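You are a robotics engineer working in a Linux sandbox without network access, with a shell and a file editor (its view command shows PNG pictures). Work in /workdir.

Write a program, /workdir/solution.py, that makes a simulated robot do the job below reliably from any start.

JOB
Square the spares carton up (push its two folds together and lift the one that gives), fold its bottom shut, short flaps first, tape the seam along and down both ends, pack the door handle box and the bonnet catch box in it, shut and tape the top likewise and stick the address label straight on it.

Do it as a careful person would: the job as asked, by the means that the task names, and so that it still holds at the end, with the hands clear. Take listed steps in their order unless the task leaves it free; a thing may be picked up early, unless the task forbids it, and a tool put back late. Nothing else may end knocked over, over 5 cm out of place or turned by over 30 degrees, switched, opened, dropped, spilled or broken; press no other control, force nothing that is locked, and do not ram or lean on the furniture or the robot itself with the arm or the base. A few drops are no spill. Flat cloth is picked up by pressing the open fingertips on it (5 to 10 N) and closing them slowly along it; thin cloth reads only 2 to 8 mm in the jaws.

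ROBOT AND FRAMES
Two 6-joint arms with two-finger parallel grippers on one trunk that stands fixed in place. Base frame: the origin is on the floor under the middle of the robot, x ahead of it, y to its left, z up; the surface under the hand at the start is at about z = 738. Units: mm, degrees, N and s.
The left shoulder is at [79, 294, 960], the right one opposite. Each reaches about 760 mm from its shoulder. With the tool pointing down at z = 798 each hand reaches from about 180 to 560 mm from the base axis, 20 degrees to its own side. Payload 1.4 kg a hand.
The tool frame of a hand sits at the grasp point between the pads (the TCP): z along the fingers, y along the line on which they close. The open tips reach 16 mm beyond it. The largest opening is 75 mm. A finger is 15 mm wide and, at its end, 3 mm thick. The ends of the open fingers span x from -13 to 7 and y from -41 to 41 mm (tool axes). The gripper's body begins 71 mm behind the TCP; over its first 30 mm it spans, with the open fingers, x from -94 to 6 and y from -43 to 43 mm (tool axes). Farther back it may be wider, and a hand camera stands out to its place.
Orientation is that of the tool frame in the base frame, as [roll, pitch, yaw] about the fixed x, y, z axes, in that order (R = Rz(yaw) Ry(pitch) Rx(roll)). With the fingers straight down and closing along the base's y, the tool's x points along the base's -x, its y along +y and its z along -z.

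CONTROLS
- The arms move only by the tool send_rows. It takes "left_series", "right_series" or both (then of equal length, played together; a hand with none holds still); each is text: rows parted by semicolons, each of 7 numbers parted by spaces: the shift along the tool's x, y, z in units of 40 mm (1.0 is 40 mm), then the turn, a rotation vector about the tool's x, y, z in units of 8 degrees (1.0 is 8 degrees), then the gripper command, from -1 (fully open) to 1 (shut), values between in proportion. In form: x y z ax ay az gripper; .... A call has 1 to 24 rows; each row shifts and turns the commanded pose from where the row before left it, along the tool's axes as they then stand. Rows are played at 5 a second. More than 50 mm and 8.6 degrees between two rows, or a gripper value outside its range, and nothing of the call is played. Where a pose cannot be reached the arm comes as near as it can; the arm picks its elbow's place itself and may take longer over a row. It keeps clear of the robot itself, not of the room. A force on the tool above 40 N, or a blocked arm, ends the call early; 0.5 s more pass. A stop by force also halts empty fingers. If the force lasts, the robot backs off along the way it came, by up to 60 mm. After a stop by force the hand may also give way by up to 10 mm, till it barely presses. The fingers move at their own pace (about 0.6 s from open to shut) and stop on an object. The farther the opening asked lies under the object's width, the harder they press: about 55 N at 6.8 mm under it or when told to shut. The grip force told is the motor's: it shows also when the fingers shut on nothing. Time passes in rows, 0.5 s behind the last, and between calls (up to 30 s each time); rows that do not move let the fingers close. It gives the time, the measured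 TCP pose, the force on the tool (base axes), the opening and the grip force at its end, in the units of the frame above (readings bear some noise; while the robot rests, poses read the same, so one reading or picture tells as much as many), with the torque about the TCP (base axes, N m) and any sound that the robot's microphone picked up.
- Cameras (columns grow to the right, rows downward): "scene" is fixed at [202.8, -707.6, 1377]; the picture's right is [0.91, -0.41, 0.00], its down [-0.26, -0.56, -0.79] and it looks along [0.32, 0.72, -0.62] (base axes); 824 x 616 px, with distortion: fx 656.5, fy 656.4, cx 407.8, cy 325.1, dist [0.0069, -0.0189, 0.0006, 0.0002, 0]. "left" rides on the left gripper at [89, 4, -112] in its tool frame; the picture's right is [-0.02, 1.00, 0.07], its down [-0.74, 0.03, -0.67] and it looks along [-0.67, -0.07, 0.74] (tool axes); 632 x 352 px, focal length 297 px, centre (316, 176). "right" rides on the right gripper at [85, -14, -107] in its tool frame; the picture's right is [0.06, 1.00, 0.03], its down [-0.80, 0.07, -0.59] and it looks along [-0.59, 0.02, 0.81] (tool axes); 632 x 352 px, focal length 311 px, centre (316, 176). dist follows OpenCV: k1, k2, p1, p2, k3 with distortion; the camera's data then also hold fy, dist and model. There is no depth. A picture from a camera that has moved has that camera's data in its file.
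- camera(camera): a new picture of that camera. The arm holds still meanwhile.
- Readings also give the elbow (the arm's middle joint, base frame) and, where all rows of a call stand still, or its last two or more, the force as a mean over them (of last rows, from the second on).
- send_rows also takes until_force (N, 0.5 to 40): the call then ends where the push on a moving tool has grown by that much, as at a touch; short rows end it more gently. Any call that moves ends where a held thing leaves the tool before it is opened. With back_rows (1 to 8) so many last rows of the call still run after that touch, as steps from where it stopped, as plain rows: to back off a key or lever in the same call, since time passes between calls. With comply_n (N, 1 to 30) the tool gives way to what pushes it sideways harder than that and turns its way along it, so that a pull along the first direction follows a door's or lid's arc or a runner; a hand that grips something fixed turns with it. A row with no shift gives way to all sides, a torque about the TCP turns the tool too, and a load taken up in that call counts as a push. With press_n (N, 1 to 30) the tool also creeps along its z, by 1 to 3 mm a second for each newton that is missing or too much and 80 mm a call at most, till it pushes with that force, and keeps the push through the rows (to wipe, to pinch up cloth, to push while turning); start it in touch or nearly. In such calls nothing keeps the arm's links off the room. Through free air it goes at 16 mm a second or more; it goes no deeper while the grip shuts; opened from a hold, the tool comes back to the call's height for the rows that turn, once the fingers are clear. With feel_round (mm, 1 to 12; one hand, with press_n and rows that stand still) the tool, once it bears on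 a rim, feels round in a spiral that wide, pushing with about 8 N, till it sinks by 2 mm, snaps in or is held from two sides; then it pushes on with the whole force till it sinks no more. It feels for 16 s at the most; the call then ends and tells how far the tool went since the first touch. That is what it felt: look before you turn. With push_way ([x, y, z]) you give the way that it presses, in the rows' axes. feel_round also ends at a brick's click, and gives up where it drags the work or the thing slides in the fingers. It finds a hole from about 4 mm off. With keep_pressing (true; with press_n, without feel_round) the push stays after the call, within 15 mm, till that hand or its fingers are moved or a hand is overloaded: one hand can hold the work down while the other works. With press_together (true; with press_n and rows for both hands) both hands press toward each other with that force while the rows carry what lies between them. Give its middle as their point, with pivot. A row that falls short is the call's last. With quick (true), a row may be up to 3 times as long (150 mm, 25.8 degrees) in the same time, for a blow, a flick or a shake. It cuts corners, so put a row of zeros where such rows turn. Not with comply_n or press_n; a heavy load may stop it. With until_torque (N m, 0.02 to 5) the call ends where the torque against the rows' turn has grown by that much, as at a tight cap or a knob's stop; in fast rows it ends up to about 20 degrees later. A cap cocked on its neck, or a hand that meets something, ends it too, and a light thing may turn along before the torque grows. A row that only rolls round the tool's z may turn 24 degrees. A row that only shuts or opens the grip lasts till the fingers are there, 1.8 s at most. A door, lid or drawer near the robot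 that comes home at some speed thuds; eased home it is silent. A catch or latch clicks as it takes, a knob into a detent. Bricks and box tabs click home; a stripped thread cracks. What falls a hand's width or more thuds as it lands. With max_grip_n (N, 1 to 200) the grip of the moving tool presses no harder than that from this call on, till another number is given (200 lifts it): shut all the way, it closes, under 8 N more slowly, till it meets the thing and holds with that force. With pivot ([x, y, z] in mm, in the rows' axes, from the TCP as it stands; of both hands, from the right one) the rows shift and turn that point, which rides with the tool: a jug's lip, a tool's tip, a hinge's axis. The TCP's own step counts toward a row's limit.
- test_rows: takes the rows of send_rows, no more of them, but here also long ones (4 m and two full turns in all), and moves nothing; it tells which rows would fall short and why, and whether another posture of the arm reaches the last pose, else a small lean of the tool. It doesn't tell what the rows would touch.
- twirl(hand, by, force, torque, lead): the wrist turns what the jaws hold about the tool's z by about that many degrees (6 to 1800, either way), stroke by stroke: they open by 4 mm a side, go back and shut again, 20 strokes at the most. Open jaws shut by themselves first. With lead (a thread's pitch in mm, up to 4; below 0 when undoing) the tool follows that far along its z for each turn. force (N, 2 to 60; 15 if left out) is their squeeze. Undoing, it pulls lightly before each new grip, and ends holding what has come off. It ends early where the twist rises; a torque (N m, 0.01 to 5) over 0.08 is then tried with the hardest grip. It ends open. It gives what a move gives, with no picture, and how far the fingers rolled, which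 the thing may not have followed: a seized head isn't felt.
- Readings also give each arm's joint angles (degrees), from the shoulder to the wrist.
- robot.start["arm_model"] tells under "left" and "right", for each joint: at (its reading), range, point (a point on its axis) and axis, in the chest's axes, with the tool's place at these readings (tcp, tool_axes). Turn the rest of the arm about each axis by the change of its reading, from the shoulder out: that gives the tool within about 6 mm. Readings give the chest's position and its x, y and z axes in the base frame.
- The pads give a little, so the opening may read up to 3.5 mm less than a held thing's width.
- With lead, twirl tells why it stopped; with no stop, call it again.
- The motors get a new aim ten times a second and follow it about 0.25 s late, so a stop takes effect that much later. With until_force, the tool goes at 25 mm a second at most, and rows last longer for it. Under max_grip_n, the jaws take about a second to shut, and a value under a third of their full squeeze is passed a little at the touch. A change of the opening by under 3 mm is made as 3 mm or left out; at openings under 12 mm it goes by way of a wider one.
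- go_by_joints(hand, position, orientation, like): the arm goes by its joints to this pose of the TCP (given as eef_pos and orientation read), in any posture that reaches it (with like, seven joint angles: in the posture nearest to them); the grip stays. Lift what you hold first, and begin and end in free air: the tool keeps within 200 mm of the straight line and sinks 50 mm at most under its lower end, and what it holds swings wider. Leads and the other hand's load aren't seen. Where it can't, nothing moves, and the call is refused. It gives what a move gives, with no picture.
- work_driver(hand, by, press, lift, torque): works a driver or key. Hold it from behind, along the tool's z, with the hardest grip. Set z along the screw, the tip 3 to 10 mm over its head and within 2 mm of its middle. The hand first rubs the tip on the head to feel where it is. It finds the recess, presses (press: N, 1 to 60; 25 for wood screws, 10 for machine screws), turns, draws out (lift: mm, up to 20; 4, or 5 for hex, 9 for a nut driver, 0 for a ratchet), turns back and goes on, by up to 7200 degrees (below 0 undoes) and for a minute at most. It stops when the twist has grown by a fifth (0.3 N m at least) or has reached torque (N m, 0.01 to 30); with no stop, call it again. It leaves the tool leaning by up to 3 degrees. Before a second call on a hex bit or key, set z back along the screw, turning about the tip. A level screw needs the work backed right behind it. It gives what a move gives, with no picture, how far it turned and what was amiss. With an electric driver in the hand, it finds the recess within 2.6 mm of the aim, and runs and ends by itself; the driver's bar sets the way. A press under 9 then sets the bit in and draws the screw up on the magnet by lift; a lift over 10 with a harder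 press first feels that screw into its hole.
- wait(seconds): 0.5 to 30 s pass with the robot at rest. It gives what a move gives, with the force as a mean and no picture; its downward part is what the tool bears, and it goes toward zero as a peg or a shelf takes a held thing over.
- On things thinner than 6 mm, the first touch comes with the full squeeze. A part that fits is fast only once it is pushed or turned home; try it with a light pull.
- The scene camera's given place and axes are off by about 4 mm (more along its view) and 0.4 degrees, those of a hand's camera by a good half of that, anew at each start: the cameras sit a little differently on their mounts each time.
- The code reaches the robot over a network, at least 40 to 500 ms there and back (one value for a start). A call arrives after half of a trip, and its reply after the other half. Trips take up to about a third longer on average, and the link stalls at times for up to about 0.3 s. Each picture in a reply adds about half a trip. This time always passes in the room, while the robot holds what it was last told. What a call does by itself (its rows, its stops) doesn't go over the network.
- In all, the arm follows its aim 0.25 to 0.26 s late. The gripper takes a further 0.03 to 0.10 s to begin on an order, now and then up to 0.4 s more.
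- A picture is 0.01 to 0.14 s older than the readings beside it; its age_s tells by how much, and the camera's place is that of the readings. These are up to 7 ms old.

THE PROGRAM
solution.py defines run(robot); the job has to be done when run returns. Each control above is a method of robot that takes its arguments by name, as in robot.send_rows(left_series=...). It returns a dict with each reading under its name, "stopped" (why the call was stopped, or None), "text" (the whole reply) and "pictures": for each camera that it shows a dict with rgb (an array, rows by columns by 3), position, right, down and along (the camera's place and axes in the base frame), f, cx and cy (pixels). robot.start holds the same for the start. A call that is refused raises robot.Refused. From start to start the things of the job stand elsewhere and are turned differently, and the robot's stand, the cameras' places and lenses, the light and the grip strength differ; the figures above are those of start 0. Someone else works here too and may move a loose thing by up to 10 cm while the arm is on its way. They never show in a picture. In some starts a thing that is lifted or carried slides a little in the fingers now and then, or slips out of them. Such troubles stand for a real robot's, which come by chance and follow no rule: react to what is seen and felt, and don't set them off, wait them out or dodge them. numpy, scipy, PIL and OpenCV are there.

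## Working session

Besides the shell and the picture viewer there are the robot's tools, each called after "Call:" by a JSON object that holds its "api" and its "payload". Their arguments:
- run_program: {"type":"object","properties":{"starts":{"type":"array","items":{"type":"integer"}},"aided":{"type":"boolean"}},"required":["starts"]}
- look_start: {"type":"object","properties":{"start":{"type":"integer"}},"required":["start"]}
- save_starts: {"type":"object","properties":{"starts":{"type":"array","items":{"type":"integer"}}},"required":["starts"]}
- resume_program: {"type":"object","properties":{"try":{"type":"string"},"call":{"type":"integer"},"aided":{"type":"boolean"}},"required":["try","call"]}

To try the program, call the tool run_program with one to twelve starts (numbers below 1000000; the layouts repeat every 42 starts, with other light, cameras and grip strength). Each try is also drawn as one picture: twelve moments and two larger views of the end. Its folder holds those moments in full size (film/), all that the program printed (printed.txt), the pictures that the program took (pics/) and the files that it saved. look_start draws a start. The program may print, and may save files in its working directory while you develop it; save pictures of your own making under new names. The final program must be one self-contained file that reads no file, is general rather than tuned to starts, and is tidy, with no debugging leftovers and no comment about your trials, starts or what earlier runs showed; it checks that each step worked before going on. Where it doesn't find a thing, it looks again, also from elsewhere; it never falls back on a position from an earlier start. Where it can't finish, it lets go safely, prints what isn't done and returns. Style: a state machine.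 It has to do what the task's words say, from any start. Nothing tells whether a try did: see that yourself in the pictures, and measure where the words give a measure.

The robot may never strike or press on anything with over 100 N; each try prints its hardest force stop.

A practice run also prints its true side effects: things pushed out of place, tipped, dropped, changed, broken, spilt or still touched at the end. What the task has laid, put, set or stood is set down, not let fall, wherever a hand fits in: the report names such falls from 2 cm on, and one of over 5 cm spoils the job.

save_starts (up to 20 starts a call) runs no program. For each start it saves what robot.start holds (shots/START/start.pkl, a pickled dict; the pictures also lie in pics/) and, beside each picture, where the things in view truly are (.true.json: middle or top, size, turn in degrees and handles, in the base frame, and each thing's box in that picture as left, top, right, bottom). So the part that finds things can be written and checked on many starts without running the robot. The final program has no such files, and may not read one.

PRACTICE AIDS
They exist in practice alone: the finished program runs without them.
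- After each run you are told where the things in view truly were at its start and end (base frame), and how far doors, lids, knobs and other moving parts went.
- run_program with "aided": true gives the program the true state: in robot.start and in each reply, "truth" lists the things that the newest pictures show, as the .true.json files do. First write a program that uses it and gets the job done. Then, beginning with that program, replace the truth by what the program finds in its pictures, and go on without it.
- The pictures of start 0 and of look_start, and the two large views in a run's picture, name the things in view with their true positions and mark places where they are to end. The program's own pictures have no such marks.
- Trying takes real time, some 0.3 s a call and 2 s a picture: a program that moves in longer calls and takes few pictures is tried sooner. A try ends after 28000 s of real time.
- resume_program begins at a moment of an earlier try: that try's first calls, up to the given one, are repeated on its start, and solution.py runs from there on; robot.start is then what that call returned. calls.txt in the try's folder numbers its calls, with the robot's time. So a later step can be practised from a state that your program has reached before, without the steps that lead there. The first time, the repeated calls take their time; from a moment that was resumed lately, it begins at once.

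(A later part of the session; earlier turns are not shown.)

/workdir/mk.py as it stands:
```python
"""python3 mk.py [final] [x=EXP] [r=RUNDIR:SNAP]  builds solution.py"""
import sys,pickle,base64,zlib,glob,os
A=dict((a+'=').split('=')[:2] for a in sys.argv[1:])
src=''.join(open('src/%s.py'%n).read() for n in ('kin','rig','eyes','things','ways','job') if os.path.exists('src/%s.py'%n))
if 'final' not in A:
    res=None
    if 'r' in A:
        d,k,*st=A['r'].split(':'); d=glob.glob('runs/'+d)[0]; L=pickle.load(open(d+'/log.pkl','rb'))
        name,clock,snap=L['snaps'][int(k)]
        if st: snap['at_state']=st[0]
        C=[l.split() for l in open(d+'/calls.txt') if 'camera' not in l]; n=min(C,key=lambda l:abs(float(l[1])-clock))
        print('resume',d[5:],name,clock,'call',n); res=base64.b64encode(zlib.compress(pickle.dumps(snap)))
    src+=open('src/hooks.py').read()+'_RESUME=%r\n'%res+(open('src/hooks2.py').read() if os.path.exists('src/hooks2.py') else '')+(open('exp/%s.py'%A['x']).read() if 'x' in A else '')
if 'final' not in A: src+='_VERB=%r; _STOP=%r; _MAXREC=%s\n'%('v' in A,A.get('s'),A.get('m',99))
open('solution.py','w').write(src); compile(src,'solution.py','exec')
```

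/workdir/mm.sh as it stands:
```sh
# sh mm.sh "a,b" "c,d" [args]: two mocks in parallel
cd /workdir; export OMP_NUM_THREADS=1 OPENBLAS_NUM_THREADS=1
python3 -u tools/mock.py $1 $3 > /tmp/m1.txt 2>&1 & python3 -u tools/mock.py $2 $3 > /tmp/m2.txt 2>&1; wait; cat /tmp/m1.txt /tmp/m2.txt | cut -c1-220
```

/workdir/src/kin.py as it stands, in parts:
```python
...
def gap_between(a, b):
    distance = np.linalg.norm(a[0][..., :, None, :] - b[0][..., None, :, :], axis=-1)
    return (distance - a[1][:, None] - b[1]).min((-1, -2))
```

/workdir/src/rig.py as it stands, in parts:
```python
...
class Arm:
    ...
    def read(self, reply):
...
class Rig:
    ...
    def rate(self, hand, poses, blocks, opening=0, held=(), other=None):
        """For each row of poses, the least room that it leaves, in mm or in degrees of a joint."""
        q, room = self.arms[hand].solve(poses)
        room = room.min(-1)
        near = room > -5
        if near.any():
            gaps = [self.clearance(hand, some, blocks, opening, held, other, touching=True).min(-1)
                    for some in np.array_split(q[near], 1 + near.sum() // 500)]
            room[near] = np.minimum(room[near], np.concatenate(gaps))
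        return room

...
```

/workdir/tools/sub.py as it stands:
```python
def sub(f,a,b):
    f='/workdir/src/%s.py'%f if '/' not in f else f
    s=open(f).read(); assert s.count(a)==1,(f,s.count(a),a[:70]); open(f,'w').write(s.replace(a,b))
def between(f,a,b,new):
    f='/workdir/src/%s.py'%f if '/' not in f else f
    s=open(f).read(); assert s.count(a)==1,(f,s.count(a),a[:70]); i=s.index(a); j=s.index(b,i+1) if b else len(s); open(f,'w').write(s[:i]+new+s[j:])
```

```bash
cd /workdir && grep -v "heard: rip" runs/074_start38/out.txt | awk 'NR>18' | cut -c1-170 | head -90
```

```text
    t1456 l [-3 84 49] lag [-1 -2  2] w0 r [  2 -83 -21] lag [2 1 3] w0 ft34 rt83
    t1457 l [-3 84 49] lag [-1 -2  3] w0 r [  2 -83 -21] lag [2 1 3] w0 ft34 rt83
    t1459 l [-2 63 49] lag [-2 -1  1] w0 r [  2 -83 -21] lag [2 1 3] w0 ft34 rt83
    t1460 l [-3 49 44] lag [-1  0  1] w0 r [  2 -80 -20] lag [ 2 -1  2] w0 ft35 rt83
    t1462 l [-3 35 33] lag [-1  2  4] w0 r [  2 -80 -20] lag [ 2 -1  2] w0 ft52 rt85
    t1466 l [-3 24  2] lag [-1 -4  2] w0 r [  3 -80 -20] lag [ 1 -1  1] w0 
    t1469 l [-3 23  2] lag [-1 -3  1] w0 r [  3 -79  53] lag [ 1 -3 -1] w0 
    t1470 r [  3 -79  53] lag [ 1 -3 -1] w0 l [-3 22  2] lag [-1 -2  1] w0 
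    t1472 r [  3 -65  48] lag [1 2 3] w0 l [-3 21  3] lag [-1 -1  1] w0 bt16
    t1474 r [  0 -60  37] lag [ 4 11  9] w0 l [-3 21  3] lag [-1 -1  1] w0 bt25
    t1475 r [  0 -59  36] lag [ 4 10 10] w0 l [-3 21  3] lag [-1 -1  1] w0 bt28
    t1476 r [  0 -58  36] lag [ 4  9 10] w0 l [-3 21  3] lag [-1 -1  1] w0 bt28
    t1477 r [  0 -58  35] lag [ 4  9 11] w0 l [-3 18  2] lag [-1  2  1] w0 bt29
    t1478 r [  0 -46  27] lag [ 4  9 10] w0 l [-3 17  3] lag [-1  3  1] w0 bt47
    t1483 r [  1 -31   0] lag [ 3 11  4] w0 l [-3 19  3] lag [-1  1  1] w0 
    t1499 l [ -2 105  54] lag [-2  0 -2] w0 r [   2 -103   49] lag [ 2 -2  2] w0 bt53 ft53
  see carton #9 (385 -75 -42) err [-3 -1  3] -0.4 skew 93/92 rblf 87/89 54/53 93/90 54/53 0.82
1 take_gun t1520 cpu28
    choose left (1, 35, 25)
    choose right (1, 35, 25)
    t1537 l [-78   7  71] lag [ 4 -5  4] w0 r [145  -5  71] lag [3 2 3] w0 bt53 ft53
    t1538 l [-76   7  71] lag [ 4 -8  4] w0 r [148  -4  71] lag [2 3 3] w0 bt53 ft53
    t1539 l [-75   6  71] lag [  4 -11   4] w0 r [148  -4  71] lag [3 4 4] w0 bt53 ft53
    t1542 l [-134    1   73] lag [-2 -1  1] w0 r [135   0  73] lag [1 0 1] w0 bt53 ft53
  see carton #12 (414 -99 -45) err [-3  0  3] -0.5 skew 93/92 rblf 90/89 54/53 96/90 54/53 0.84
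  see tape g #13 (391 -552 20) err [4 5 0] 1.2  0.76
    t1581 r [ 295 -398   79] lag [-1  0 -1] w48 ft53
  see tape g #14 (393 -552 20) err [6 5 0] 0.9  0.45
  see tape g #14 (392 -552 20) err [5 5 0] 0.9  0.57
    t1586 r [ 297 -399   14] lag [-2  2 -2] w48 ft53
    t1587 r [ 296 -398   13] lag [0 1 0] w48 ft53
    t1591 r [ 405 -238   91] lag [ 1 -1  1] w22 ft53
2 tape t1593 cpu38
  see carton #16 (414 -100 -45) err [-3 -1  3] -0.7 skew 94/92 rblf 90/89 54/53 96/90 54/53 0.84
    choose left (40,)
    t1611 r [ 405 -236   23] lag [ 1 -1  0] w22 bt53 ft53
    t1620 r [147   2  71] lag [ 3 -2 -1] w22 bt53 ft53
  sight #17 slid 5 swung 1.0 support 421
    choose left (30, 55, 225)
    t1630 l [-74   1   6] lag [ 9 -1 -6] w70 
    t1633 r [148   2 -17] lag [ 2 -2 -3] w22 
    t1634 r [136   0 -49] lag [-1  0 -2] w22 
    t1637 r [119   0 -55] lag [2 0 4] w22 
    t1639 r [117   0 -52] lag [4 0 1] w22 
    t1640 r [117  -1 -38] lag [4 1 3] w22 
    t1641 r [117  -1 -19] lag [4 1 1] w22 
    t1643 r [118   0  -5] lag [ 3  0 -1] w22 
    t1645 r [108  -1   8] lag [11  1 -1] w22 
    t1646 r [107   0  19] lag [ 0  0 -2] w22 
    t1648 r [97 -7  9] lag [3 7 3] w22 
    t1650 r [97 -1 11] lag [-3  1  2] w22 
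    t1651 r [95  1 11] lag [-13  -1   1] w22 
    t1652 r [71  3 12] lag [-7 -3  1] w22 
    t1654 r [47  1 12] lag [-1 -1  1] w22 
    t1655 r [28  0 12] lag [0 0 1] w22 
    t1659 l [-87   2  48] lag [-3 -2  2] w70 
    t1662 r [27  1 11] lag [ 1 -1  2] w22 
    t1664 r [ 2 -2 11] lag [7 2 2] w22 
    t1665 r [-13   0  10] lag [3 0 2] w22 
    t1666 r [-33  -2  10] lag [4 2 3] w22 
    t1668 r [-47  -1   9] lag [-1  1  3] w22 
    t1669 r [-66  -1   9] lag [-1  1  4] w22 
    t1671 r [-85  -1   9] lag [-1  1  4] w22 
    t1679 l [-11  46   5] lag [-4 -1 -2] w0 
    t1681 r [-95  -1   9] lag [0 1 4] w22 
    t1682 r [-105    1    9] lag [ 1 -1  4] w22 
    t1683 r [-121    2    6] lag [ 4 -2  4] w22 
    t1684 r [-120    2   -5] lag [-2 -2 -3] w22 
    t1686 r [-119   -2  -15] lag [-2  2  1] w22 
    t1687 r [-118   -1  -25] lag [-3  1 -2] w22 
    t1688 r [-118    0  -38] lag [-3  0 -1] w22 
    t1689 r [-119    0  -50] lag [-2  0 -1] w22 
  ! 1690.5 heard: snap, rip, snap, rip, snap, rip, snap
    t1690 r [-121    1  -53] lag [ 0 -1  1] w22 
    t1692 r [-124    1  -52] lag [ 1 -1 -1] w22 
    t1693 r [-129    7  -48] lag [ 3 -7 -6] w22 
    t1697 r [-160   -2  -27] lag [4 2 7] w22 
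    t1700 l [-14  46  23] lag [-1 -1  5] w0 
    t1719 r [ 406 -237  -60] lag [ 0 -1 -2] w22 
    t1720 r [ 406 -238  -63] lag [0 0 1] w22 
    t1722 r [ 308 -325  -78] lag [3 1 1] w22 
    t1725 r [ 293 -396  -38] lag [3 0 7] w42 
3 check_tape t1727 cpu49
  see carton #20 (415 -100 -45) err [-3 -1  3] -0.3 skew 93/92 rblf 42/90 87/90 99/90 93/90 0.91
  tape #22 [23. 24. 25. 25. 26.] top min 35 nan 0 [43. 40. 35. 33. 33.]
4 make_way t1755 cpu53
Not done: stick the label on straight; put the tape gun back
peak MB 626
```

```bash
cd /workdir && cat > /tmp/e.py <<'EOF'
exec(open('/workdir/tools/sub.py').read())
sub('kin','''    distance = np.linalg.norm(a[0][..., :, None, :] - b[0][..., None, :, :], axis=-1)
''','''    distance = np.sqrt(sum((a[0][..., :, None, i] - b[0][..., None, :, i]) ** 2 for i in range(3)))
''')
sub('rig','1 + near.sum() // 500','1 + near.sum() // 150')
EOF
python3 /tmp/e.py && sh mm.sh 8 9 && python3 mk.py m=4 && rm -rf /tmp/src_075 && cp -r src /tmp/src_075
```

```text
8 ok None t1322 calls 650 pics 100 cpu 50 lay_outs 2
9 ok None t1304 calls 632 pics 94 cpu 41 lay_outs 1
```

Call:
{"api": "run_program", "payload": {"starts": [7,8,9,11,14,16,17,18,19,20], "aided": true}}

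```text
start 7: the program ran to its end; ended at 1849 s after 901 calls; force stops 0; side effects: none; picture: runs/075_start7/film.png
truly, at the start (base frame, mm): spares carton middle [390.0, -134.0, 739.0], turned -81.0 degrees; door handle box middle [377.0, 122.0, 754.0], turned -61.0 degrees; spares carton inside top [346.0, -141.0, 816.0], turned -81.0 degrees; bonnet catch box middle [521.0, 67.0, 755.0], turned -90.0 degrees; address label middle [630.0, 76.0, 813.0], turned -94.0 degrees; spares carton back bottom flap middle [325.0, -295.0, 748.0], turned to 0.0 degrees (shut 90.0, open 0.0); spares carton front bottom flap middle [302.0, -147.0, 739.0], turned to 0.0 degrees (shut 90.0, open 0.0); spares carton back wall middle [413.0, -282.0, 748.0], turned to 178.0 degrees (shut 90.0, open 0.0); spares carton left bottom flap middle [301.0, -117.0, 746.0], turned to 0.0 degrees (shut 90.0, open 0.0); spares carton right bottom flap middle [333.0, -325.0, 742.0], turned to -0.0 degrees (shut 90.0, open 0.0); spares carton left wall middle [385.0, -104.0, 746.0], turned to 2.0 degrees (shut 90.0, open 0.0); spares carton right wall middle [417.0, -312.0, 742.0], turned to 2.0 degrees (shut 90.0, open 0.0); spares carton back top flap middle [500.0, -268.0, 748.0], turned to 0.0 degrees (shut 90.0, open 0.0); spares carton front top flap middle [478.0, -120.0, 739.0], turned to 0.0 degrees (shut 90.0, open 0.0); spares carton left top flap middle [469.0, -91.0, 746.0], turned to 0.0 degrees (shut 90.0, open 0.0); spares carton right top flap middle [501.0, -299.0, 742.0], turned to -0.0 degrees (shut 90.0, open 0.0)
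truly, at the end (base frame, mm): spares carton middle [478.0, -54.0, 790.0], turned -46.0 degrees; address label middle [448.0, -88.0, 843.0], turned -139.0 degrees; spares carton back top flap middle [400.0, -139.0, 841.0], turned to 90.2 degrees (shut 90.0, open 0.0); spares carton back wall middle [372.0, -165.0, 790.0], turned to 92.6 degrees (shut 90.0, open 0.0); spares carton right top flap middle [472.0, -161.0, 837.0], turned to 89.9 degrees (shut 90.0, open 0.0); spares carton left top flap middle [379.0, -59.0, 837.0], turned to 90.2 degrees (shut 90.0, open 0.0); spares carton left wall middle [351.0, -33.0, 790.0], turned to 87.4 degrees (shut 90.0, open 0.0); spares carton front top flap middle [451.0, -81.0, 841.0], turned to 90.1 degrees (shut 90.0, open 0.0); spares carton right wall middle [499.0, -187.0, 790.0], turned to 87.4 degrees (shut 90.0, open 0.0)
truly, parts that move: spares carton back bottom flap turns from 90 (shut) to 0 (open) degrees: 0 at the start, -18.7 to 90.3 on the way, 90 at the end; spares carton front bottom flap turns from 90 (shut) to 0 (open) degrees: 0 at the start, -13.4 to 90.3 on the way, 90 at the end; spares carton back wall turns from 90 (shut) to 0 (open) degrees: 178 at the start, 45 to 178 on the way, 92.6 at the end; spares carton left bottom flap turns from 90 (shut) to 0 (open) degrees: 0 at the start, -14.9 to 149.1 on the way, 89.7 at the end; spares carton right bottom flap turns from 90 (shut) to 0 (open) degrees: -0 at the start, -0.3 to 144.3 on the way, 89.7 at the end; spares carton left wall turns from 90 (shut) to 0 (open) degrees: 2 at the start, 2 to 135 on the way, 87.4 at the end; spares carton right wall turns from 90 (shut) to 0 (open) degrees: 2 at the start, 2 to 135 on the way, 87.4 at the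 end; spares carton back top flap turns from 90 (shut) to 0 (open) degrees: 0 at the start, -8 to 90.4 on the way, 90.2 at the end

start 8: the program ran to its end; ended at 2159 s after 1027 calls; force stops 1, the hardest at 40 N; side effects: none; picture: runs/075_start8/film.png
truly, at the start (base frame, mm): spares carton middle [382.0, -57.0, 733.0], turned -81.0 degrees; door handle box middle [348.0, 180.0, 748.0], turned 104.0 degrees; spares carton inside top [338.0, -64.0, 809.0], turned -81.0 degrees; bonnet catch box middle [240.0, 270.0, 749.0], turned -123.0 degrees; address label middle [522.0, 176.0, 806.0], turned -69.0 degrees; spares carton left bottom flap middle [293.0, -41.0, 739.0], turned to 0.0 degrees (shut 90.0, open 0.0); spares carton front bottom flap middle [294.0, -71.0, 733.0], turned to 0.0 degrees (shut 90.0, open 0.0); spares carton left wall middle [377.0, -27.0, 739.0], turned to 2.0 degrees (shut 90.0, open 0.0); spares carton back bottom flap middle [317.0, -219.0, 742.0], turned to 0.0 degrees (shut 90.0, open 0.0); spares carton back wall middle [405.0, -205.0, 742.0], turned to 178.0 degrees (shut 90.0, open 0.0); spares carton left top flap middle [461.0, -14.0, 739.0], turned to 0.0 degrees (shut 90.0, open 0.0); spares carton front top flap middle [469.0, -43.0, 733.0], turned to 0.0 degrees (shut 90.0, open 0.0); spares carton right bottom flap middle [326.0, -248.0, 735.0], turned to -0.0 degrees (shut 90.0, open 0.0); spares carton right wall middle [410.0, -235.0, 735.0], turned to 2.0 degrees (shut 90.0, open 0.0); spares carton back top flap middle [493.0, -191.0, 742.0], turned to 0.0 degrees (shut 90.0, open 0.0); spares carton right top flap middle [494.0, -222.0, 735.0], turned to -0.0 degrees (shut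 90.0, open 0.0)
truly, at the end (base frame, mm): spares carton middle [480.0, -36.0, 783.0], turned -45.0 degrees; address label middle [454.0, -62.0, 837.0], turned -136.0 degrees; spares carton back top flap middle [404.0, -122.0, 834.0], turned to 90.2 degrees (shut 90.0, open 0.0); spares carton back wall middle [377.0, -150.0, 783.0], turned to 92.5 degrees (shut 90.0, open 0.0); spares carton right top flap middle [476.0, -142.0, 830.0], turned to 89.9 degrees (shut 90.0, open 0.0); spares carton left top flap middle [381.0, -43.0, 830.0], turned to 89.9 degrees (shut 90.0, open 0.0); spares carton left wall middle [353.0, -18.0, 783.0], turned to 87.5 degrees (shut 90.0, open 0.0); spares carton front top flap middle [454.0, -63.0, 834.0], turned to 90.0 degrees (shut 90.0, open 0.0); spares carton right wall middle [505.0, -168.0, 783.0], turned to 87.5 degrees (shut 90.0, open 0.0); blue tape gun middle [496.0, -428.0, 760.0], turned -32.0 degrees
truly, parts that move: spares carton left bottom flap turns from 90 (shut) to 0 (open) degrees: 0 at the start, -15.1 to 148.7 on the way, 89.7 at the end; spares carton front bottom flap turns from 90 (shut) to 0 (open) degrees: 0 at the start, -14 to 90.3 on the way, 90 at the end; spares carton left wall turns from 90 (shut) to 0 (open) degrees: 2 at the start, 2 to 135 on the way, 87.5 at the end; spares carton back bottom flap turns from 90 (shut) to 0 (open) degrees: 0 at the start, -19.9 to 90.3 on the way, 90 at the end; spares carton back wall turns from 90 (shut) to 0 (open) degrees: 178 at the start, 45 to 178 on the way, 92.5 at the end; spares carton left top flap turns from 90 (shut) to 0 (open) degrees: 0 at the start, -15.7 to 149 on the way, 89.9 at the end; spares carton front top flap turns from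 90 (shut) to 0 (open) degrees: 0 at the start, -19.2 to 90.3 on the way, 90 at the end; spares carton right bottom flap turns from 90 (shut) to 0 (open) degrees: -0 at the start, -0.7 to 143.9 on the way, 89.7 at the end

start 9: the program ran to its end; ended at 1114 s after 520 calls; force stops 0; side effects: none; picture: runs/075_start9/film.png
truly, at the start (base frame, mm): spares carton middle [434.0, -2.0, 744.0], turned -66.0 degrees; door handle box middle [412.0, 299.0, 760.0], turned 9.0 degrees; spares carton inside top [393.0, -20.0, 821.0], turned -66.0 degrees; bonnet catch box middle [356.0, 184.0, 761.0], turned -30.0 degrees; address label middle [608.0, 197.0, 817.0], turned -72.0 degrees; spares carton left bottom flap middle [344.0, -9.0, 751.0], turned to 0.0 degrees (shut 90.0, open 0.0); spares carton front bottom flap middle [352.0, -38.0, 744.0], turned to 0.0 degrees (shut 90.0, open 0.0); spares carton left wall middle [422.0, 25.0, 751.0], turned to 2.0 degrees (shut 90.0, open 0.0); spares carton back bottom flap middle [413.0, -175.0, 753.0], turned to 0.0 degrees (shut 90.0, open 0.0); spares carton right bottom flap middle [428.0, -201.0, 747.0], turned to -0.0 degrees (shut 90.0, open 0.0); spares carton back wall middle [494.0, -139.0, 753.0], turned to 178.0 degrees (shut 90.0, open 0.0); spares carton left top flap middle [500.0, 60.0, 751.0], turned to 0.0 degrees (shut 90.0, open 0.0); spares carton front top flap middle [515.0, 33.0, 744.0], turned to 0.0 degrees (shut 90.0, open 0.0); spares carton right wall middle [506.0, -167.0, 747.0], turned to 2.0 degrees (shut 90.0, open 0.0); label feeder middle [632.0, 205.0, 780.0], turned -72.0 degrees; spares carton back top flap middle [575.0, -104.0, 753.0], turned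 to 0.0 degrees (shut 90.0, open 0.0)
truly, at the end (base frame, mm): spares carton middle [354.0, -156.0, 869.0], turned -44.0 degrees; door handle box middle [412.0, 299.0, 760.0], turned 9.0 degrees; spares carton inside top [407.0, -101.0, 913.0], turned -44.0 degrees; bonnet catch box middle [341.0, 219.0, 761.0], turned -20.0 degrees; address label middle [608.0, 197.0, 817.0], turned -72.0 degrees; blue tape gun middle [520.0, -484.0, 792.0], turned 118.0 degrees; medium grille slat middle [522.0, -804.0, 761.0], turned -87.0 degrees; spares carton right wall middle [487.0, -177.0, 869.0], turned to 87.5 degrees (shut 90.0, open 0.0); shortest grille slat middle [524.0, -836.0, 762.0], turned -87.0 degrees; spares carton right top flap middle [487.0, -177.0, 784.0], turned to 0.2 degrees (shut 90.0, open 0.0); spares carton left wall middle [333.0, -29.0, 869.0], turned to 87.5 degrees (shut 90.0, open 0.0); spares carton left bottom flap middle [359.0, -56.0, 916.0], turned to 89.5 degrees (shut 90.0, open 0.0); longest grille slat middle [525.0, -867.0, 762.0], turned -87.0 degrees; slat holder middle [525.0, -867.0, 750.0], turned -87.0 degrees; spares carton right bottom flap middle [460.0, -149.0, 916.0], turned to 88.8 degrees (shut 90.0, open 0.0); short grille slat middle [527.0, -898.0, 762.0], turned -87.0 degrees
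truly, parts that move: spares carton left bottom flap turns from 90 (shut) to 0 (open) degrees: 0 at the start, -15.3 to 149 on the way, 89.5 at the end; spares carton front bottom flap turns from 90 (shut) to 0 (open) degrees: 0 at the start, -14.5 to 90.3 on the way, 53.2 at the end; spares carton left wall turns from 90 (shut) to 0 (open) degrees: 2 at the start, 2 to 135 on the way, 87.5 at the end; spares carton back bottom flap turns from 90 (shut) to 0 (open) degrees: 0 at the start, -19.7 to 90.3 on the way, 53.1 at the end; spares carton right bottom flap turns from 90 (shut) to 0 (open) degrees: -0 at the start, -0.2 to 144.4 on the way, 88.8 at the end; spares carton back wall turns from 90 (shut) to 0 (open) degrees: 178 at the start, 45 to 178 on the way, 92.5 at the end; spares carton left top flap turns from 90 (shut) to 0 (open) degrees: 0 at the start, 0 to 2.9 on the way, 1.1 at the end; spares carton front top flap turns from 90 (shut) to 0 (open) degrees: 0 at the start, -0.8 to 2.7 on the way, 0.1 at the end

start 11: the program ran to its end; ended at 1743 s after 817 calls; force stops 0; side effects: none; picture: runs/075_start11/film.png
truly, at the start (base frame, mm): spares carton middle [512.0, -81.0, 738.0], turned -85.0 degrees; door handle box middle [367.0, 89.0, 754.0], turned 142.0 degrees; spares carton inside top [467.0, -85.0, 814.0], turned -85.0 degrees; bonnet catch box middle [349.0, 217.0, 755.0], turned 108.0 degrees; address label middle [494.0, 187.0, 811.0], turned -101.0 degrees; label feeder middle [519.0, 182.0, 773.0], turned -101.0 degrees; spares carton left bottom flap middle [424.0, -58.0, 744.0], turned to 0.0 degrees (shut 90.0, open 0.0); spares carton front bottom flap middle [423.0, -89.0, 738.0], turned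 to 0.0 degrees (shut 90.0, open 0.0); spares carton left wall middle [509.0, -51.0, 744.0], turned to 2.0 degrees (shut 90.0, open 0.0); spares carton back bottom flap middle [436.0, -238.0, 747.0], turned to 0.0 degrees (shut 90.0, open 0.0); spares carton right bottom flap middle [442.0, -268.0, 740.0], turned to -0.0 degrees (shut 90.0, open 0.0); spares carton back wall middle [524.0, -230.0, 747.0], turned to 178.0 degrees (shut 90.0, open 0.0); spares carton left top flap middle [594.0, -44.0, 744.0], turned to 0.0 degrees (shut 90.0, open 0.0); spares carton right wall middle [527.0, -261.0, 740.0], turned to 2.0 degrees (shut 90.0, open 0.0); spares carton front top flap middle [600.0, -73.0, 738.0], turned to 0.0 degrees (shut 90.0, open 0.0)
truly, at the end (base frame, mm): spares carton middle [424.0, -53.0, 788.0], turned -75.0 degrees; door handle box middle [392.0, -78.0, 761.0], turned 105.0 degrees; spares carton inside top [350.0, -72.0, 744.0], turned -75.0 degrees; bonnet catch box middle [325.0, -88.0, 762.0], turned 104.0 degrees; address label middle [494.0, 187.0, 811.0], turned -101.0 degrees; spares carton right top flap middle [378.0, -179.0, 873.0], turned to 0.0 degrees (shut 90.0, open 0.0); spares carton back top flap middle [278.0, -98.0, 877.0], turned to 0.7 degrees (shut 90.0, open 0.0); spares carton left top flap middle [323.0, 29.0, 873.0], turned to -1.5 degrees (shut 90.0, open 0.0); spares carton front top flap middle [424.0, -53.0, 877.0], turned to 0.9 degrees (shut 90.0, open 0.0); spares carton right wall middle [378.0, -179.0, 788.0], turned to 87.5 degrees (shut 90.0, open 0.0); spares carton back wall middle [277.0, -98.0, 788.0], turned to 92.5 degrees (shut 90.0, open 0.0); spares carton left wall middle [324.0, 28.0,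 788.0], turned to 87.5 degrees (shut 90.0, open 0.0); spares carton right bottom flap middle [367.0, -142.0, 741.0], turned to 89.9 degrees (shut 90.0, open 0.0); spares carton back bottom flap middle [314.0, -88.0, 738.0], turned to 90.2 degrees (shut 90.0, open 0.0); spares carton front bottom flap middle [387.0, -63.0, 738.0], turned to 90.2 degrees (shut 90.0, open 0.0); spares carton left bottom flap middle [335.0, -9.0, 741.0], turned to 89.9 degrees (shut 90.0, open 0.0)
truly, parts that move: spares carton left bottom flap turns from 90 (shut) to 0 (open) degrees: 0 at the start, -16.3 to 148.7 on the way, 89.9 at the end; spares carton front bottom flap turns from 90 (shut) to 0 (open) degrees: 0 at the start, -13.5 to 90.3 on the way, 90.2 at the end; spares carton left wall turns from 90 (shut) to 0 (open) degrees: 2 at the start, 2 to 135 on the way, 87.5 at the end; spares carton back bottom flap turns from 90 (shut) to 0 (open) degrees: 0 at the start, -17.5 to 90.3 on the way, 90.2 at the end; spares carton right bottom flap turns from 90 (shut) to 0 (open) degrees: -0 at the start, -0.4 to 144.2 on the way, 89.9 at the end; spares carton back wall turns from 90 (shut) to 0 (open) degrees: 178 at the start, 45 to 178 on the way, 92.5 at the end; spares carton left top flap turns from 90 (shut) to 0 (open) degrees: 0 at the start, -2 to 2 on the way, -1.5 at the end; spares carton right wall turns from 90 (shut) to 0 (open) degrees: 2 at the start, 2 to 135 on the way, 87.5 at the end

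start 14: the program ran to its end; ended at 1825 s after 894 calls; force stops 0; side effects: none; picture: runs/075_start14/film.png
truly, at the start (base frame, mm): spares carton middle [360.0, -65.0, 744.0], turned -68.0 degrees; door handle box middle [329.0, 299.0, 759.0], turned 77.0 degrees; spares carton inside top [319.0, -82.0, 821.0], turned -68.0 degrees; bonnet catch box middle [350.0, 182.0, 760.0], turned 107.0 degrees; address label middle [588.0, 212.0, 818.0], turned -59.0 degrees; spares carton left bottom flap middle [270.0, -69.0, 751.0], turned to 0.0 degrees (shut 90.0, open 0.0); spares carton front bottom flap middle [277.0, -98.0, 744.0], turned to 0.0 degrees (shut 90.0, open 0.0); spares carton left wall middle [349.0, -37.0, 751.0], turned to 2.0 degrees (shut 90.0, open 0.0); spares carton back bottom flap middle [333.0, -238.0, 754.0], turned to 0.0 degrees (shut 90.0, open 0.0); spares carton back wall middle [415.0, -205.0, 754.0], turned to 178.0 degrees (shut 90.0, open 0.0); spares carton right bottom flap middle [347.0, -264.0, 747.0], turned to -0.0 degrees (shut 90.0, open 0.0); spares carton left top flap middle [428.0, -6.0, 751.0], turned to 0.0 degrees (shut 90.0, open 0.0); spares carton front top flap middle [443.0, -33.0, 744.0], turned to 0.0 degrees (shut 90.0, open 0.0); spares carton right wall middle [426.0, -233.0, 747.0], turned to 2.0 degrees (shut 90.0, open 0.0); spares carton back top flap middle [498.0, -172.0, 754.0], turned to 0.0 degrees (shut 90.0, open 0.0); spares carton right top flap middle [505.0, -202.0, 747.0], turned to -0.0 degrees (shut 90.0, open 0.0)
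truly, at the end (base frame, mm): spares carton middle [473.0, -42.0, 795.0], turned -43.0 degrees; address label middle [443.0, -74.0, 848.0], turned -136.0 degrees; spares carton back top flap middle [399.0, -131.0, 846.0], turned to 90.2 degrees (shut 90.0, open 0.0); spares carton back wall middle [373.0, -159.0, 795.0], turned to 92.4 degrees (shut 90.0, open 0.0); spares carton right top flap middle [472.0, -148.0, 842.0], turned to 89.9 degrees (shut 90.0, open 0.0); spares carton left top flap middle [373.0, -53.0, 842.0], turned to 89.9 degrees (shut 90.0, open 0.0); spares carton front top flap middle [447.0, -70.0, 846.0], turned to 90.0 degrees (shut 90.0, open 0.0); spares carton left wall middle [344.0, -28.0, 795.0], turned to 87.6 degrees (shut 90.0, open 0.0); spares carton right wall middle [501.0, -173.0, 795.0], turned to 87.6 degrees (shut 90.0, open 0.0)
truly, parts that move: spares carton left bottom flap turns from 90 (shut) to 0 (open) degrees: 0 at the start, -16.3 to 148.1 on the way, 89.7 at the end; spares carton front bottom flap turns from 90 (shut) to 0 (open) degrees: 0 at the start, -15.2 to 90.3 on the way, 90 at the end; spares carton left wall turns from 90 (shut) to 0 (open) degrees: 2 at the start, 2 to 135 on the way, 87.6 at the end; spares carton back bottom flap turns from 90 (shut) to 0 (open) degrees: 0 at the start, -18.2 to 90.3 on the way, 90 at the end; spares carton back wall turns from 90 (shut) to 0 (open) degrees: 178 at the start, 45 to 178 on the way, 92.4 at the end; spares carton right bottom flap turns from 90 (shut) to 0 (open) degrees: -0 at the start, -0.1 to 144.3 on the way, 89.7 at the end; spares carton left top flap turns from 90 (shut) to 0 (open) degrees: 0 at the start, -16.7 to 148.6 on the way, 89.9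 at the end; spares carton front top flap turns from 90 (shut) to 0 (open) degrees: 0 at the start, -1.1 to 90.3 on the way, 90 at the end

start 16: the program ran to its end; ended at 808 s after 386 calls; force stops 2, the hardest at 56 N; side effects: none; picture: runs/075_start16/film.png
truly, at the start (base frame, mm): spares carton middle [453.0, -25.0, 739.0], turned -117.0 degrees; door handle box middle [454.0, 204.0, 756.0], turned 168.0 degrees; spares carton inside top [413.0, -5.0, 816.0], turned -117.0 degrees; bonnet catch box middle [611.0, -99.0, 757.0], turned -92.0 degrees; address label middle [631.0, 85.0, 813.0], turned -97.0 degrees; spares carton back bottom flap middle [306.0, -119.0, 749.0], turned to 0.0 degrees (shut 90.0, open 0.0); spares carton right bottom flap middle [296.0, -148.0, 742.0], turned to -0.0 degrees (shut 90.0, open 0.0); spares carton back wall middle [386.0, -159.0, 749.0], turned to 178.0 degrees (shut 90.0, open 0.0); spares carton right wall middle [372.0, -186.0, 742.0], turned to 2.0 degrees (shut 90.0, open 0.0); spares carton left bottom flap middle [391.0, 40.0, 746.0], turned to 0.0 degrees (shut 90.0, open 0.0); spares carton front bottom flap middle [374.0, 15.0, 739.0], turned to 0.0 degrees (shut 90.0, open 0.0); spares carton back top flap middle [465.0, -199.0, 749.0], turned to 0.0 degrees (shut 90.0, open 0.0); spares carton right top flap middle [448.0, -224.0, 742.0], turned to -0.0 degrees (shut 90.0, open 0.0); spares carton left wall middle [466.0, 2.0, 746.0], turned to 2.0 degrees (shut 90.0, open 0.0); spares carton front top flap middle [532.0, -65.0, 739.0], turned to 0.0 degrees (shut 90.0, open 0.0); spares carton left top flap middle [542.0, -36.0, 746.0], turned to 0.0 degrees (shut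 90.0, open 0.0)
truly, at the end (base frame, mm): door handle box middle [454.0, 204.0, 756.0], turned 168.0 degrees; spares carton inside top [410.0, -5.0, 816.0], turned -116.0 degrees; bonnet catch box middle [622.0, -95.0, 757.0], turned -87.0 degrees; address label middle [631.0, 85.0, 813.0], turned -97.0 degrees; spares carton front top flap middle [529.0, -64.0, 739.0], turned to -0.0 degrees (shut 90.0, open 0.0); spares carton left top flap middle [539.0, -35.0, 746.0], turned to 0.4 degrees (shut 90.0, open 0.0); spares carton back top flap middle [463.0, -198.0, 749.0], turned to -0.9 degrees (shut 90.0, open 0.0); spares carton left wall middle [463.0, 3.0, 746.0], turned to 2.0 degrees (shut 90.0, open 0.0); spares carton right top flap middle [446.0, -223.0, 743.0], turned to 1.1 degrees (shut 90.0, open 0.0); spares carton back wall middle [383.0, -159.0, 749.0], turned to 178.0 degrees (shut 90.0, open 0.0); spares carton right wall middle [370.0, -186.0, 742.0], turned to 2.0 degrees (shut 90.0, open 0.0); label feeder middle [657.0, 82.0, 775.0], turned -97.0 degrees; spares carton front bottom flap middle [370.0, 15.0, 739.0], turned to 0.1 degrees (shut 90.0, open 0.0); spares carton left bottom flap middle [387.0, 40.0, 746.0], turned to -0.0 degrees (shut 90.0, open 0.0); spares carton back bottom flap middle [304.0, -120.0, 749.0], turned to -0.0 degrees (shut 90.0, open 0.0); spares carton right bottom flap middle [294.0, -148.0, 742.0], turned to 0.0 degrees (shut 90.0, open 0.0)
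truly, parts that move: spares carton back bottom flap turns from 90 (shut) to 0 (open) degrees: 0 at the start, 0 to 0 on the way, -0 at the end; spares carton right bottom flap turns from 90 (shut) to 0 (open) degrees: -0 at the start, -0 to -0 on the way, 0 at the end; spares carton back wall turns from 90 (shut) to 0 (open) degrees: 178 at the start, 178 to 178 on the way, 178 at the end; spares carton right wall turns from 90 (shut) to 0 (open) degrees: 2 at the start, 2 to 2 on the way, 2 at the end; spares carton left bottom flap turns from 90 (shut) to 0 (open) degrees: 0 at the start, 0 to 0 on the way, -0 at the end; spares carton front bottom flap turns from 90 (shut) to 0 (open) degrees: 0 at the start, 0 to 0.1 on the way, 0.1 at the end; spares carton back top flap turns from 90 (shut) to 0 (open) degrees: 0 at the start, -1 to 1.5 on the way, -0.9 at the end; spares carton right top flap turns from 90 (shut) to 0 (open) degrees: -0 at the start, -1 to 1.1 on the way, 1.1 at the end

start 17: the program ran to its end; ended at 2177 s after 972 calls; force stops 0; side effects: none; picture: runs/075_start17/film.png
truly, at the start (base frame, mm): spares carton middle [470.0, -43.0, 745.0], turned -116.0 degrees; door handle box middle [338.0, 203.0, 760.0], turned 61.0 degrees; spares carton inside top [430.0, -23.0, 822.0], turned -116.0 degrees; bonnet catch box middle [497.0, 345.0, 761.0], turned 86.0 degrees; address label middle [573.0, 209.0, 818.0], turned -85.0 degrees; spares carton back bottom flap middle [325.0, -139.0, 754.0], turned to 0.0 degrees (shut 90.0, open 0.0); spares carton right bottom flap middle [315.0, -167.0, 748.0], turned to -0.0 degrees (shut 90.0, open 0.0); spares carton front bottom flap middle [390.0, -4.0, 745.0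], turned to 0.0 degrees (shut 90.0, open 0.0); spares carton back wall middle [404.0, -178.0, 754.0], turned to 178.0 degrees (shut 90.0, open 0.0); spares carton left bottom flap middle [407.0, 22.0, 752.0], turned to 0.0 degrees (shut 90.0, open 0.0); spares carton right wall middle [391.0, -205.0, 748.0], turned to 2.0 degrees (shut 90.0, open 0.0); spares carton left wall middle [483.0, -16.0, 752.0], turned to 2.0 degrees (shut 90.0, open 0.0); spares carton back top flap middle [484.0, -216.0, 754.0], turned to 0.0 degrees (shut 90.0, open 0.0); spares carton right top flap middle [468.0, -242.0, 748.0], turned to -0.0 degrees (shut 90.0, open 0.0); label feeder middle [599.0, 211.0, 781.0], turned -85.0 degrees; spares carton front top flap middle [550.0, -82.0, 745.0], turned to 0.0 degrees (shut 90.0, open 0.0)
truly, at the end (base frame, mm): spares carton middle [471.0, -47.0, 796.0], turned -45.0 degrees; address label middle [442.0, -79.0, 848.0], turned -135.0 degrees; spares carton back top flap middle [394.0, -133.0, 846.0], turned to 90.2 degrees (shut 90.0, open 0.0); spares carton back wall middle [367.0, -160.0, 796.0], turned to 92.5 degrees (shut 90.0, open 0.0); spares carton right top flap middle [466.0, -153.0, 842.0], turned to 90.0 degrees (shut 90.0, open 0.0); spares carton left top flap middle [371.0, -54.0, 842.0], turned to 90.3 degrees (shut 90.0, open 0.0); spares carton left wall middle [343.0, -29.0, 796.0], turned to 87.5 degrees (shut 90.0, open 0.0); spares carton front top flap middle [444.0, -74.0, 846.0], turned to 90.3 degrees (shut 90.0, open 0.0); spares carton right wall middle [494.0, -179.0, 796.0], turned to 87.5 degrees (shut 90.0, open 0.0)
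truly, parts that move: spares carton back bottom flap turns from 90 (shut) to 0 (open) degrees: 0 at the start, -19.5 to 90.3 on the way, 90 at the end; spares carton right bottom flap turns from 90 (shut) to 0 (open) degrees: -0 at the start, -0 to 145.2 on the way, 89.7 at the end; spares carton front bottom flap turns from 90 (shut) to 0 (open) degrees: 0 at the start, -15.3 to 90.4 on the way, 90 at the end; spares carton back wall turns from 90 (shut) to 0 (open) degrees: 178 at the start, 45 to 178 on the way, 92.5 at the end; spares carton left bottom flap turns from 90 (shut) to 0 (open) degrees: 0 at the start, -15.2 to 150 on the way, 89.7 at the end; spares carton right wall turns from 90 (shut) to 0 (open) degrees: 2 at the start, 2 to 135 on the way, 87.5 at the end; spares carton left wall turns from 90 (shut) to 0 (open) degrees: 2 at the start, 2 to 135 on the way, 87.5 at the end; spares carton back top flap turns from 90 (shut) to 0 (open) degrees: 0 at the start, -10.7 to 90.4 on the way, 90.2 at the end

start 18: the program ran to its end; ended at 1962 s after 979 calls; force stops 0; side effects: none; picture: runs/075_start18/film.png
truly, at the start (base frame, mm): spares carton middle [526.0, -188.0, 735.0], turned -79.0 degrees; door handle box middle [514.0, 55.0, 751.0], turned 153.0 degrees; spares carton inside top [483.0, -196.0, 812.0], turned -79.0 degrees; bonnet catch box middle [508.0, 160.0, 752.0], turned 130.0 degrees; address label middle [661.0, -8.0, 809.0], turned -60.0 degrees; spares carton left bottom flap middle [437.0, -175.0, 742.0], turned to 0.0 degrees (shut 90.0, open 0.0); spares carton front bottom flap middle [439.0, -205.0, 735.0], turned to 0.0 degrees (shut 90.0, open 0.0); spares carton left wall middle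 [521.0, -158.0, 742.0], turned to 2.0 degrees (shut 90.0, open 0.0); spares carton back bottom flap middle [469.0, -352.0, 744.0], turned to 0.0 degrees (shut 90.0, open 0.0); spares carton right bottom flap middle [478.0, -381.0, 738.0], turned to -0.0 degrees (shut 90.0, open 0.0); spares carton back wall middle [556.0, -335.0, 744.0], turned to 178.0 degrees (shut 90.0, open 0.0); spares carton left top flap middle [604.0, -142.0, 742.0], turned to 0.0 degrees (shut 90.0, open 0.0); spares carton front top flap middle [614.0, -170.0, 735.0], turned to 0.0 degrees (shut 90.0, open 0.0); spares carton right wall middle [562.0, -364.0, 738.0], turned to 2.0 degrees (shut 90.0, open 0.0)
truly, at the end (base frame, mm): spares carton middle [466.0, -161.0, 786.0], turned -38.0 degrees; address label middle [444.0, -195.0, 839.0], turned -129.0 degrees; spares carton back top flap middle [400.0, -256.0, 836.0], turned to 90.2 degrees (shut 90.0, open 0.0); spares carton left top flap middle [368.0, -180.0, 833.0], turned to 89.9 degrees (shut 90.0, open 0.0); spares carton back wall middle [377.0, -286.0, 786.0], turned to 92.5 degrees (shut 90.0, open 0.0); spares carton left wall middle [337.0, -158.0, 786.0], turned to 87.5 degrees (shut 90.0, open 0.0); spares carton front top flap middle [442.0, -191.0, 836.0], turned to 90.0 degrees (shut 90.0, open 0.0); spares carton right top flap middle [475.0, -267.0, 833.0], turned to 89.9 degrees (shut 90.0, open 0.0); spares carton right wall middle [506.0, -289.0, 786.0], turned to 87.5 degrees (shut 90.0, open 0.0)
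truly, parts that move: spares carton left bottom flap turns from 90 (shut) to 0 (open) degrees: 0 at the start, -15.3 to 148.8 on the way, 89.7 at the end; spares carton front bottom flap turns from 90 (shut) to 0 (open) degrees: 0 at the start, -12.9 to 90.3 on the way, 90 at the end; spares carton left wall turns from 90 (shut) to 0 (open) degrees: 2 at the start, 2 to 135 on the way, 87.5 at the end; spares carton back bottom flap turns from 90 (shut) to 0 (open) degrees: 0 at the start, -17.5 to 90.3 on the way, 90 at the end; spares carton right bottom flap turns from 90 (shut) to 0 (open) degrees: -0 at the start, -0 to 144.1 on the way, 89.7 at the end; spares carton back wall turns from 90 (shut) to 0 (open) degrees: 178 at the start, 45 to 178 on the way, 92.5 at the end; spares carton left top flap turns from 90 (shut) to 0 (open) degrees: 0 at the start, -15.4 to 136.5 on the way, 89.9 at the end; spares carton front top flap turns from 90 (shut) to 0 (open) degrees: 0 at the start, -18.8 to 90.3 on the way, 90 at the end

start 19: the program ran to its end; ended at 1750 s after 920 calls; force stops 0; side effects: none; picture: runs/075_start19/film.png
truly, at the start (base frame, mm): spares carton middle [495.0, -37.0, 734.0], turned -65.0 degrees; door handle box middle [453.0, 233.0, 749.0], turned 61.0 degrees; spares carton inside top [455.0, -55.0, 810.0], turned -65.0 degrees; bonnet catch box middle [342.0, 165.0, 750.0], turned -51.0 degrees; address label middle [630.0, 209.0, 807.0], turned -54.0 degrees; spares carton left bottom flap middle [405.0, -45.0, 740.0], turned to 0.0 degrees (shut 90.0, open 0.0); spares carton front bottom flap middle [414.0, -74.0, 734.0], turned to 0.0 degrees (shut 90.0, open 0.0); spares carton back bottom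 flap middle [478.0, -210.0, 743.0], turned to 0.0 degrees (shut 90.0, open 0.0); spares carton left wall middle [482.0, -9.0, 740.0], turned to 2.0 degrees (shut 90.0, open 0.0); spares carton right bottom flap middle [494.0, -236.0, 736.0], turned to -0.0 degrees (shut 90.0, open 0.0); spares carton back wall middle [558.0, -172.0, 743.0], turned to 178.0 degrees (shut 90.0, open 0.0); spares carton right wall middle [571.0, -200.0, 736.0], turned to 2.0 degrees (shut 90.0, open 0.0); spares carton left top flap middle [559.0, 27.0, 740.0], turned to 0.0 degrees (shut 90.0, open 0.0); spares carton front top flap middle [576.0, 1.0, 734.0], turned to 0.0 degrees (shut 90.0, open 0.0); label feeder middle [651.0, 225.0, 769.0], turned -54.0 degrees; spares carton back top flap middle [639.0, -135.0, 743.0], turned to 0.0 degrees (shut 90.0, open 0.0)
truly, at the end (base frame, mm): spares carton middle [469.0, -58.0, 784.0], turned -48.0 degrees; address label middle [435.0, -85.0, 837.0], turned -139.0 degrees; spares carton back top flap middle [388.0, -141.0, 835.0], turned to 90.2 degrees (shut 90.0, open 0.0); spares carton back wall middle [360.0, -167.0, 784.0], turned to 92.6 degrees (shut 90.0, open 0.0); spares carton right top flap middle [460.0, -164.0, 831.0], turned to 90.0 degrees (shut 90.0, open 0.0); spares carton left top flap middle [369.0, -61.0, 831.0], turned to 90.0 degrees (shut 90.0, open 0.0); spares carton left wall middle [342.0, -34.0, 784.0], turned to 87.4 degrees (shut 90.0, open 0.0); spares carton front top flap middle [441.0, -84.0, 835.0], turned to 90.3 degrees (shut 90.0, open 0.0); spares carton right wall middle [487.0, -191.0, 784.0], turned to 87.4 degrees (shut 90.0, open 0.0)
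truly, parts that move: spares carton left bottom flap turns from 90 (shut) to 0 (open) degrees: 0 at the start, -15.5 to 148.7 on the way, 89.7 at the end; spares carton front bottom flap turns from 90 (shut) to 0 (open) degrees: 0 at the start, -15.5 to 90.3 on the way, 90 at the end; spares carton back bottom flap turns from 90 (shut) to 0 (open) degrees: 0 at the start, -17.6 to 90.3 on the way, 90 at the end; spares carton left wall turns from 90 (shut) to 0 (open) degrees: 2 at the start, 2 to 135 on the way, 87.4 at the end; spares carton right bottom flap turns from 90 (shut) to 0 (open) degrees: -0 at the start, -0.3 to 144.6 on the way, 89.7 at the end; spares carton back wall turns from 90 (shut) to 0 (open) degrees: 178 at the start, 45 to 178 on the way, 92.6 at the end; spares carton right wall turns from 90 (shut) to 0 (open) degrees: 2 at the start, 2 to 135 on the way, 87.4 at the end; spares carton left top flap turns from 90 (shut) to 0 (open) degrees: 0 at the start, -15.5 to 149 on the way, 90 at the end

start 20: the program ran to its end; ended at 1742 s after 866 calls; force stops 0; side effects: none; picture: runs/075_start20/film.png
truly, at the start (base frame, mm): spares carton middle [343.0, -64.0, 736.0], turned -91.0 degrees; door handle box middle [284.0, 209.0, 752.0], turned 100.0 degrees; spares carton inside top [299.0, -64.0, 812.0], turned -91.0 degrees; bonnet catch box middle [376.0, 179.0, 753.0], turned -131.0 degrees; address label middle [523.0, 217.0, 809.0], turned -80.0 degrees; spares carton left wall middle [344.0, -34.0, 742.0], turned to 2.0 degrees (shut 90.0, open 0.0); spares carton left bottom flap middle [259.0, -33.0, 742.0], turned to 0.0 degrees (shut 90.0, open 0.0); spares carton front bottom flap middle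 [255.0, -63.0, 736.0], turned to 0.0 degrees (shut 90.0, open 0.0); spares carton left top flap middle [429.0, -35.0, 742.0], turned to 0.0 degrees (shut 90.0, open 0.0); spares carton back wall middle [342.0, -214.0, 745.0], turned to 178.0 degrees (shut 90.0, open 0.0); spares carton front top flap middle [432.0, -65.0, 736.0], turned to 0.0 degrees (shut 90.0, open 0.0); spares carton back bottom flap middle [253.0, -213.0, 745.0], turned to 0.0 degrees (shut 90.0, open 0.0); spares carton right wall middle [341.0, -244.0, 738.0], turned to 2.0 degrees (shut 90.0, open 0.0); spares carton back top flap middle [430.0, -215.0, 745.0], turned to 0.0 degrees (shut 90.0, open 0.0); spares carton right bottom flap middle [256.0, -243.0, 738.0], turned to -0.0 degrees (shut 90.0, open 0.0); label feeder middle [549.0, 221.0, 771.0], turned -80.0 degrees
truly, at the end (base frame, mm): spares carton middle [475.0, -196.0, 786.0], turned -60.0 degrees; address label middle [440.0, -220.0, 840.0], turned -149.0 degrees; spares carton back top flap middle [378.0, -259.0, 837.0], turned to 90.2 degrees (shut 90.0, open 0.0); spares carton back wall middle [345.0, -278.0, 786.0], turned to 91.9 degrees (shut 90.0, open 0.0); spares carton left top flap middle [377.0, -178.0, 833.0], turned to 90.0 degrees (shut 90.0, open 0.0); spares carton right top flap middle [444.0, -297.0, 833.0], turned to 90.0 degrees (shut 90.0, open 0.0); spares carton front top flap middle [442.0, -216.0, 837.0], turned to 90.3 degrees (shut 90.0, open 0.0); spares carton left wall middle [356.0, -145.0, 786.0], turned to 88.1 degrees (shut 90.0, open 0.0); spares carton right wall middle [465.0, -330.0, 786.0], turned to 88.1 degrees (shut 90.0, open 0.0)
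truly, parts that move: spares carton left wall turns from 90 (shut) to 0 (open) degrees: 2 at the start, 2 to 135 on the way, 88.1 at the end; spares carton left bottom flap turns from 90 (shut) to 0 (open) degrees: 0 at the start, -15.5 to 149.2 on the way, 89.7 at the end; spares carton front bottom flap turns from 90 (shut) to 0 (open) degrees: 0 at the start, -14.5 to 90.3 on the way, 90 at the end; spares carton left top flap turns from 90 (shut) to 0 (open) degrees: 0 at the start, -14.9 to 149.4 on the way, 90 at the end; spares carton back wall turns from 90 (shut) to 0 (open) degrees: 178 at the start, 45 to 178 on the way, 91.9 at the end; spares carton front top flap turns from 90 (shut) to 0 (open) degrees: 0 at the start, -20 to 90.3 on the way, 90.3 at the end; spares carton back bottom flap turns from 90 (shut) to 0 (open) degrees: 0 at the start, -20.5 to 90.3 on the way, 90 at the end; spares carton right wall turns from 90 (shut) to 0 (open) degrees: 2 at the start, 2 to 135 on the way, 88.1 at the end
```

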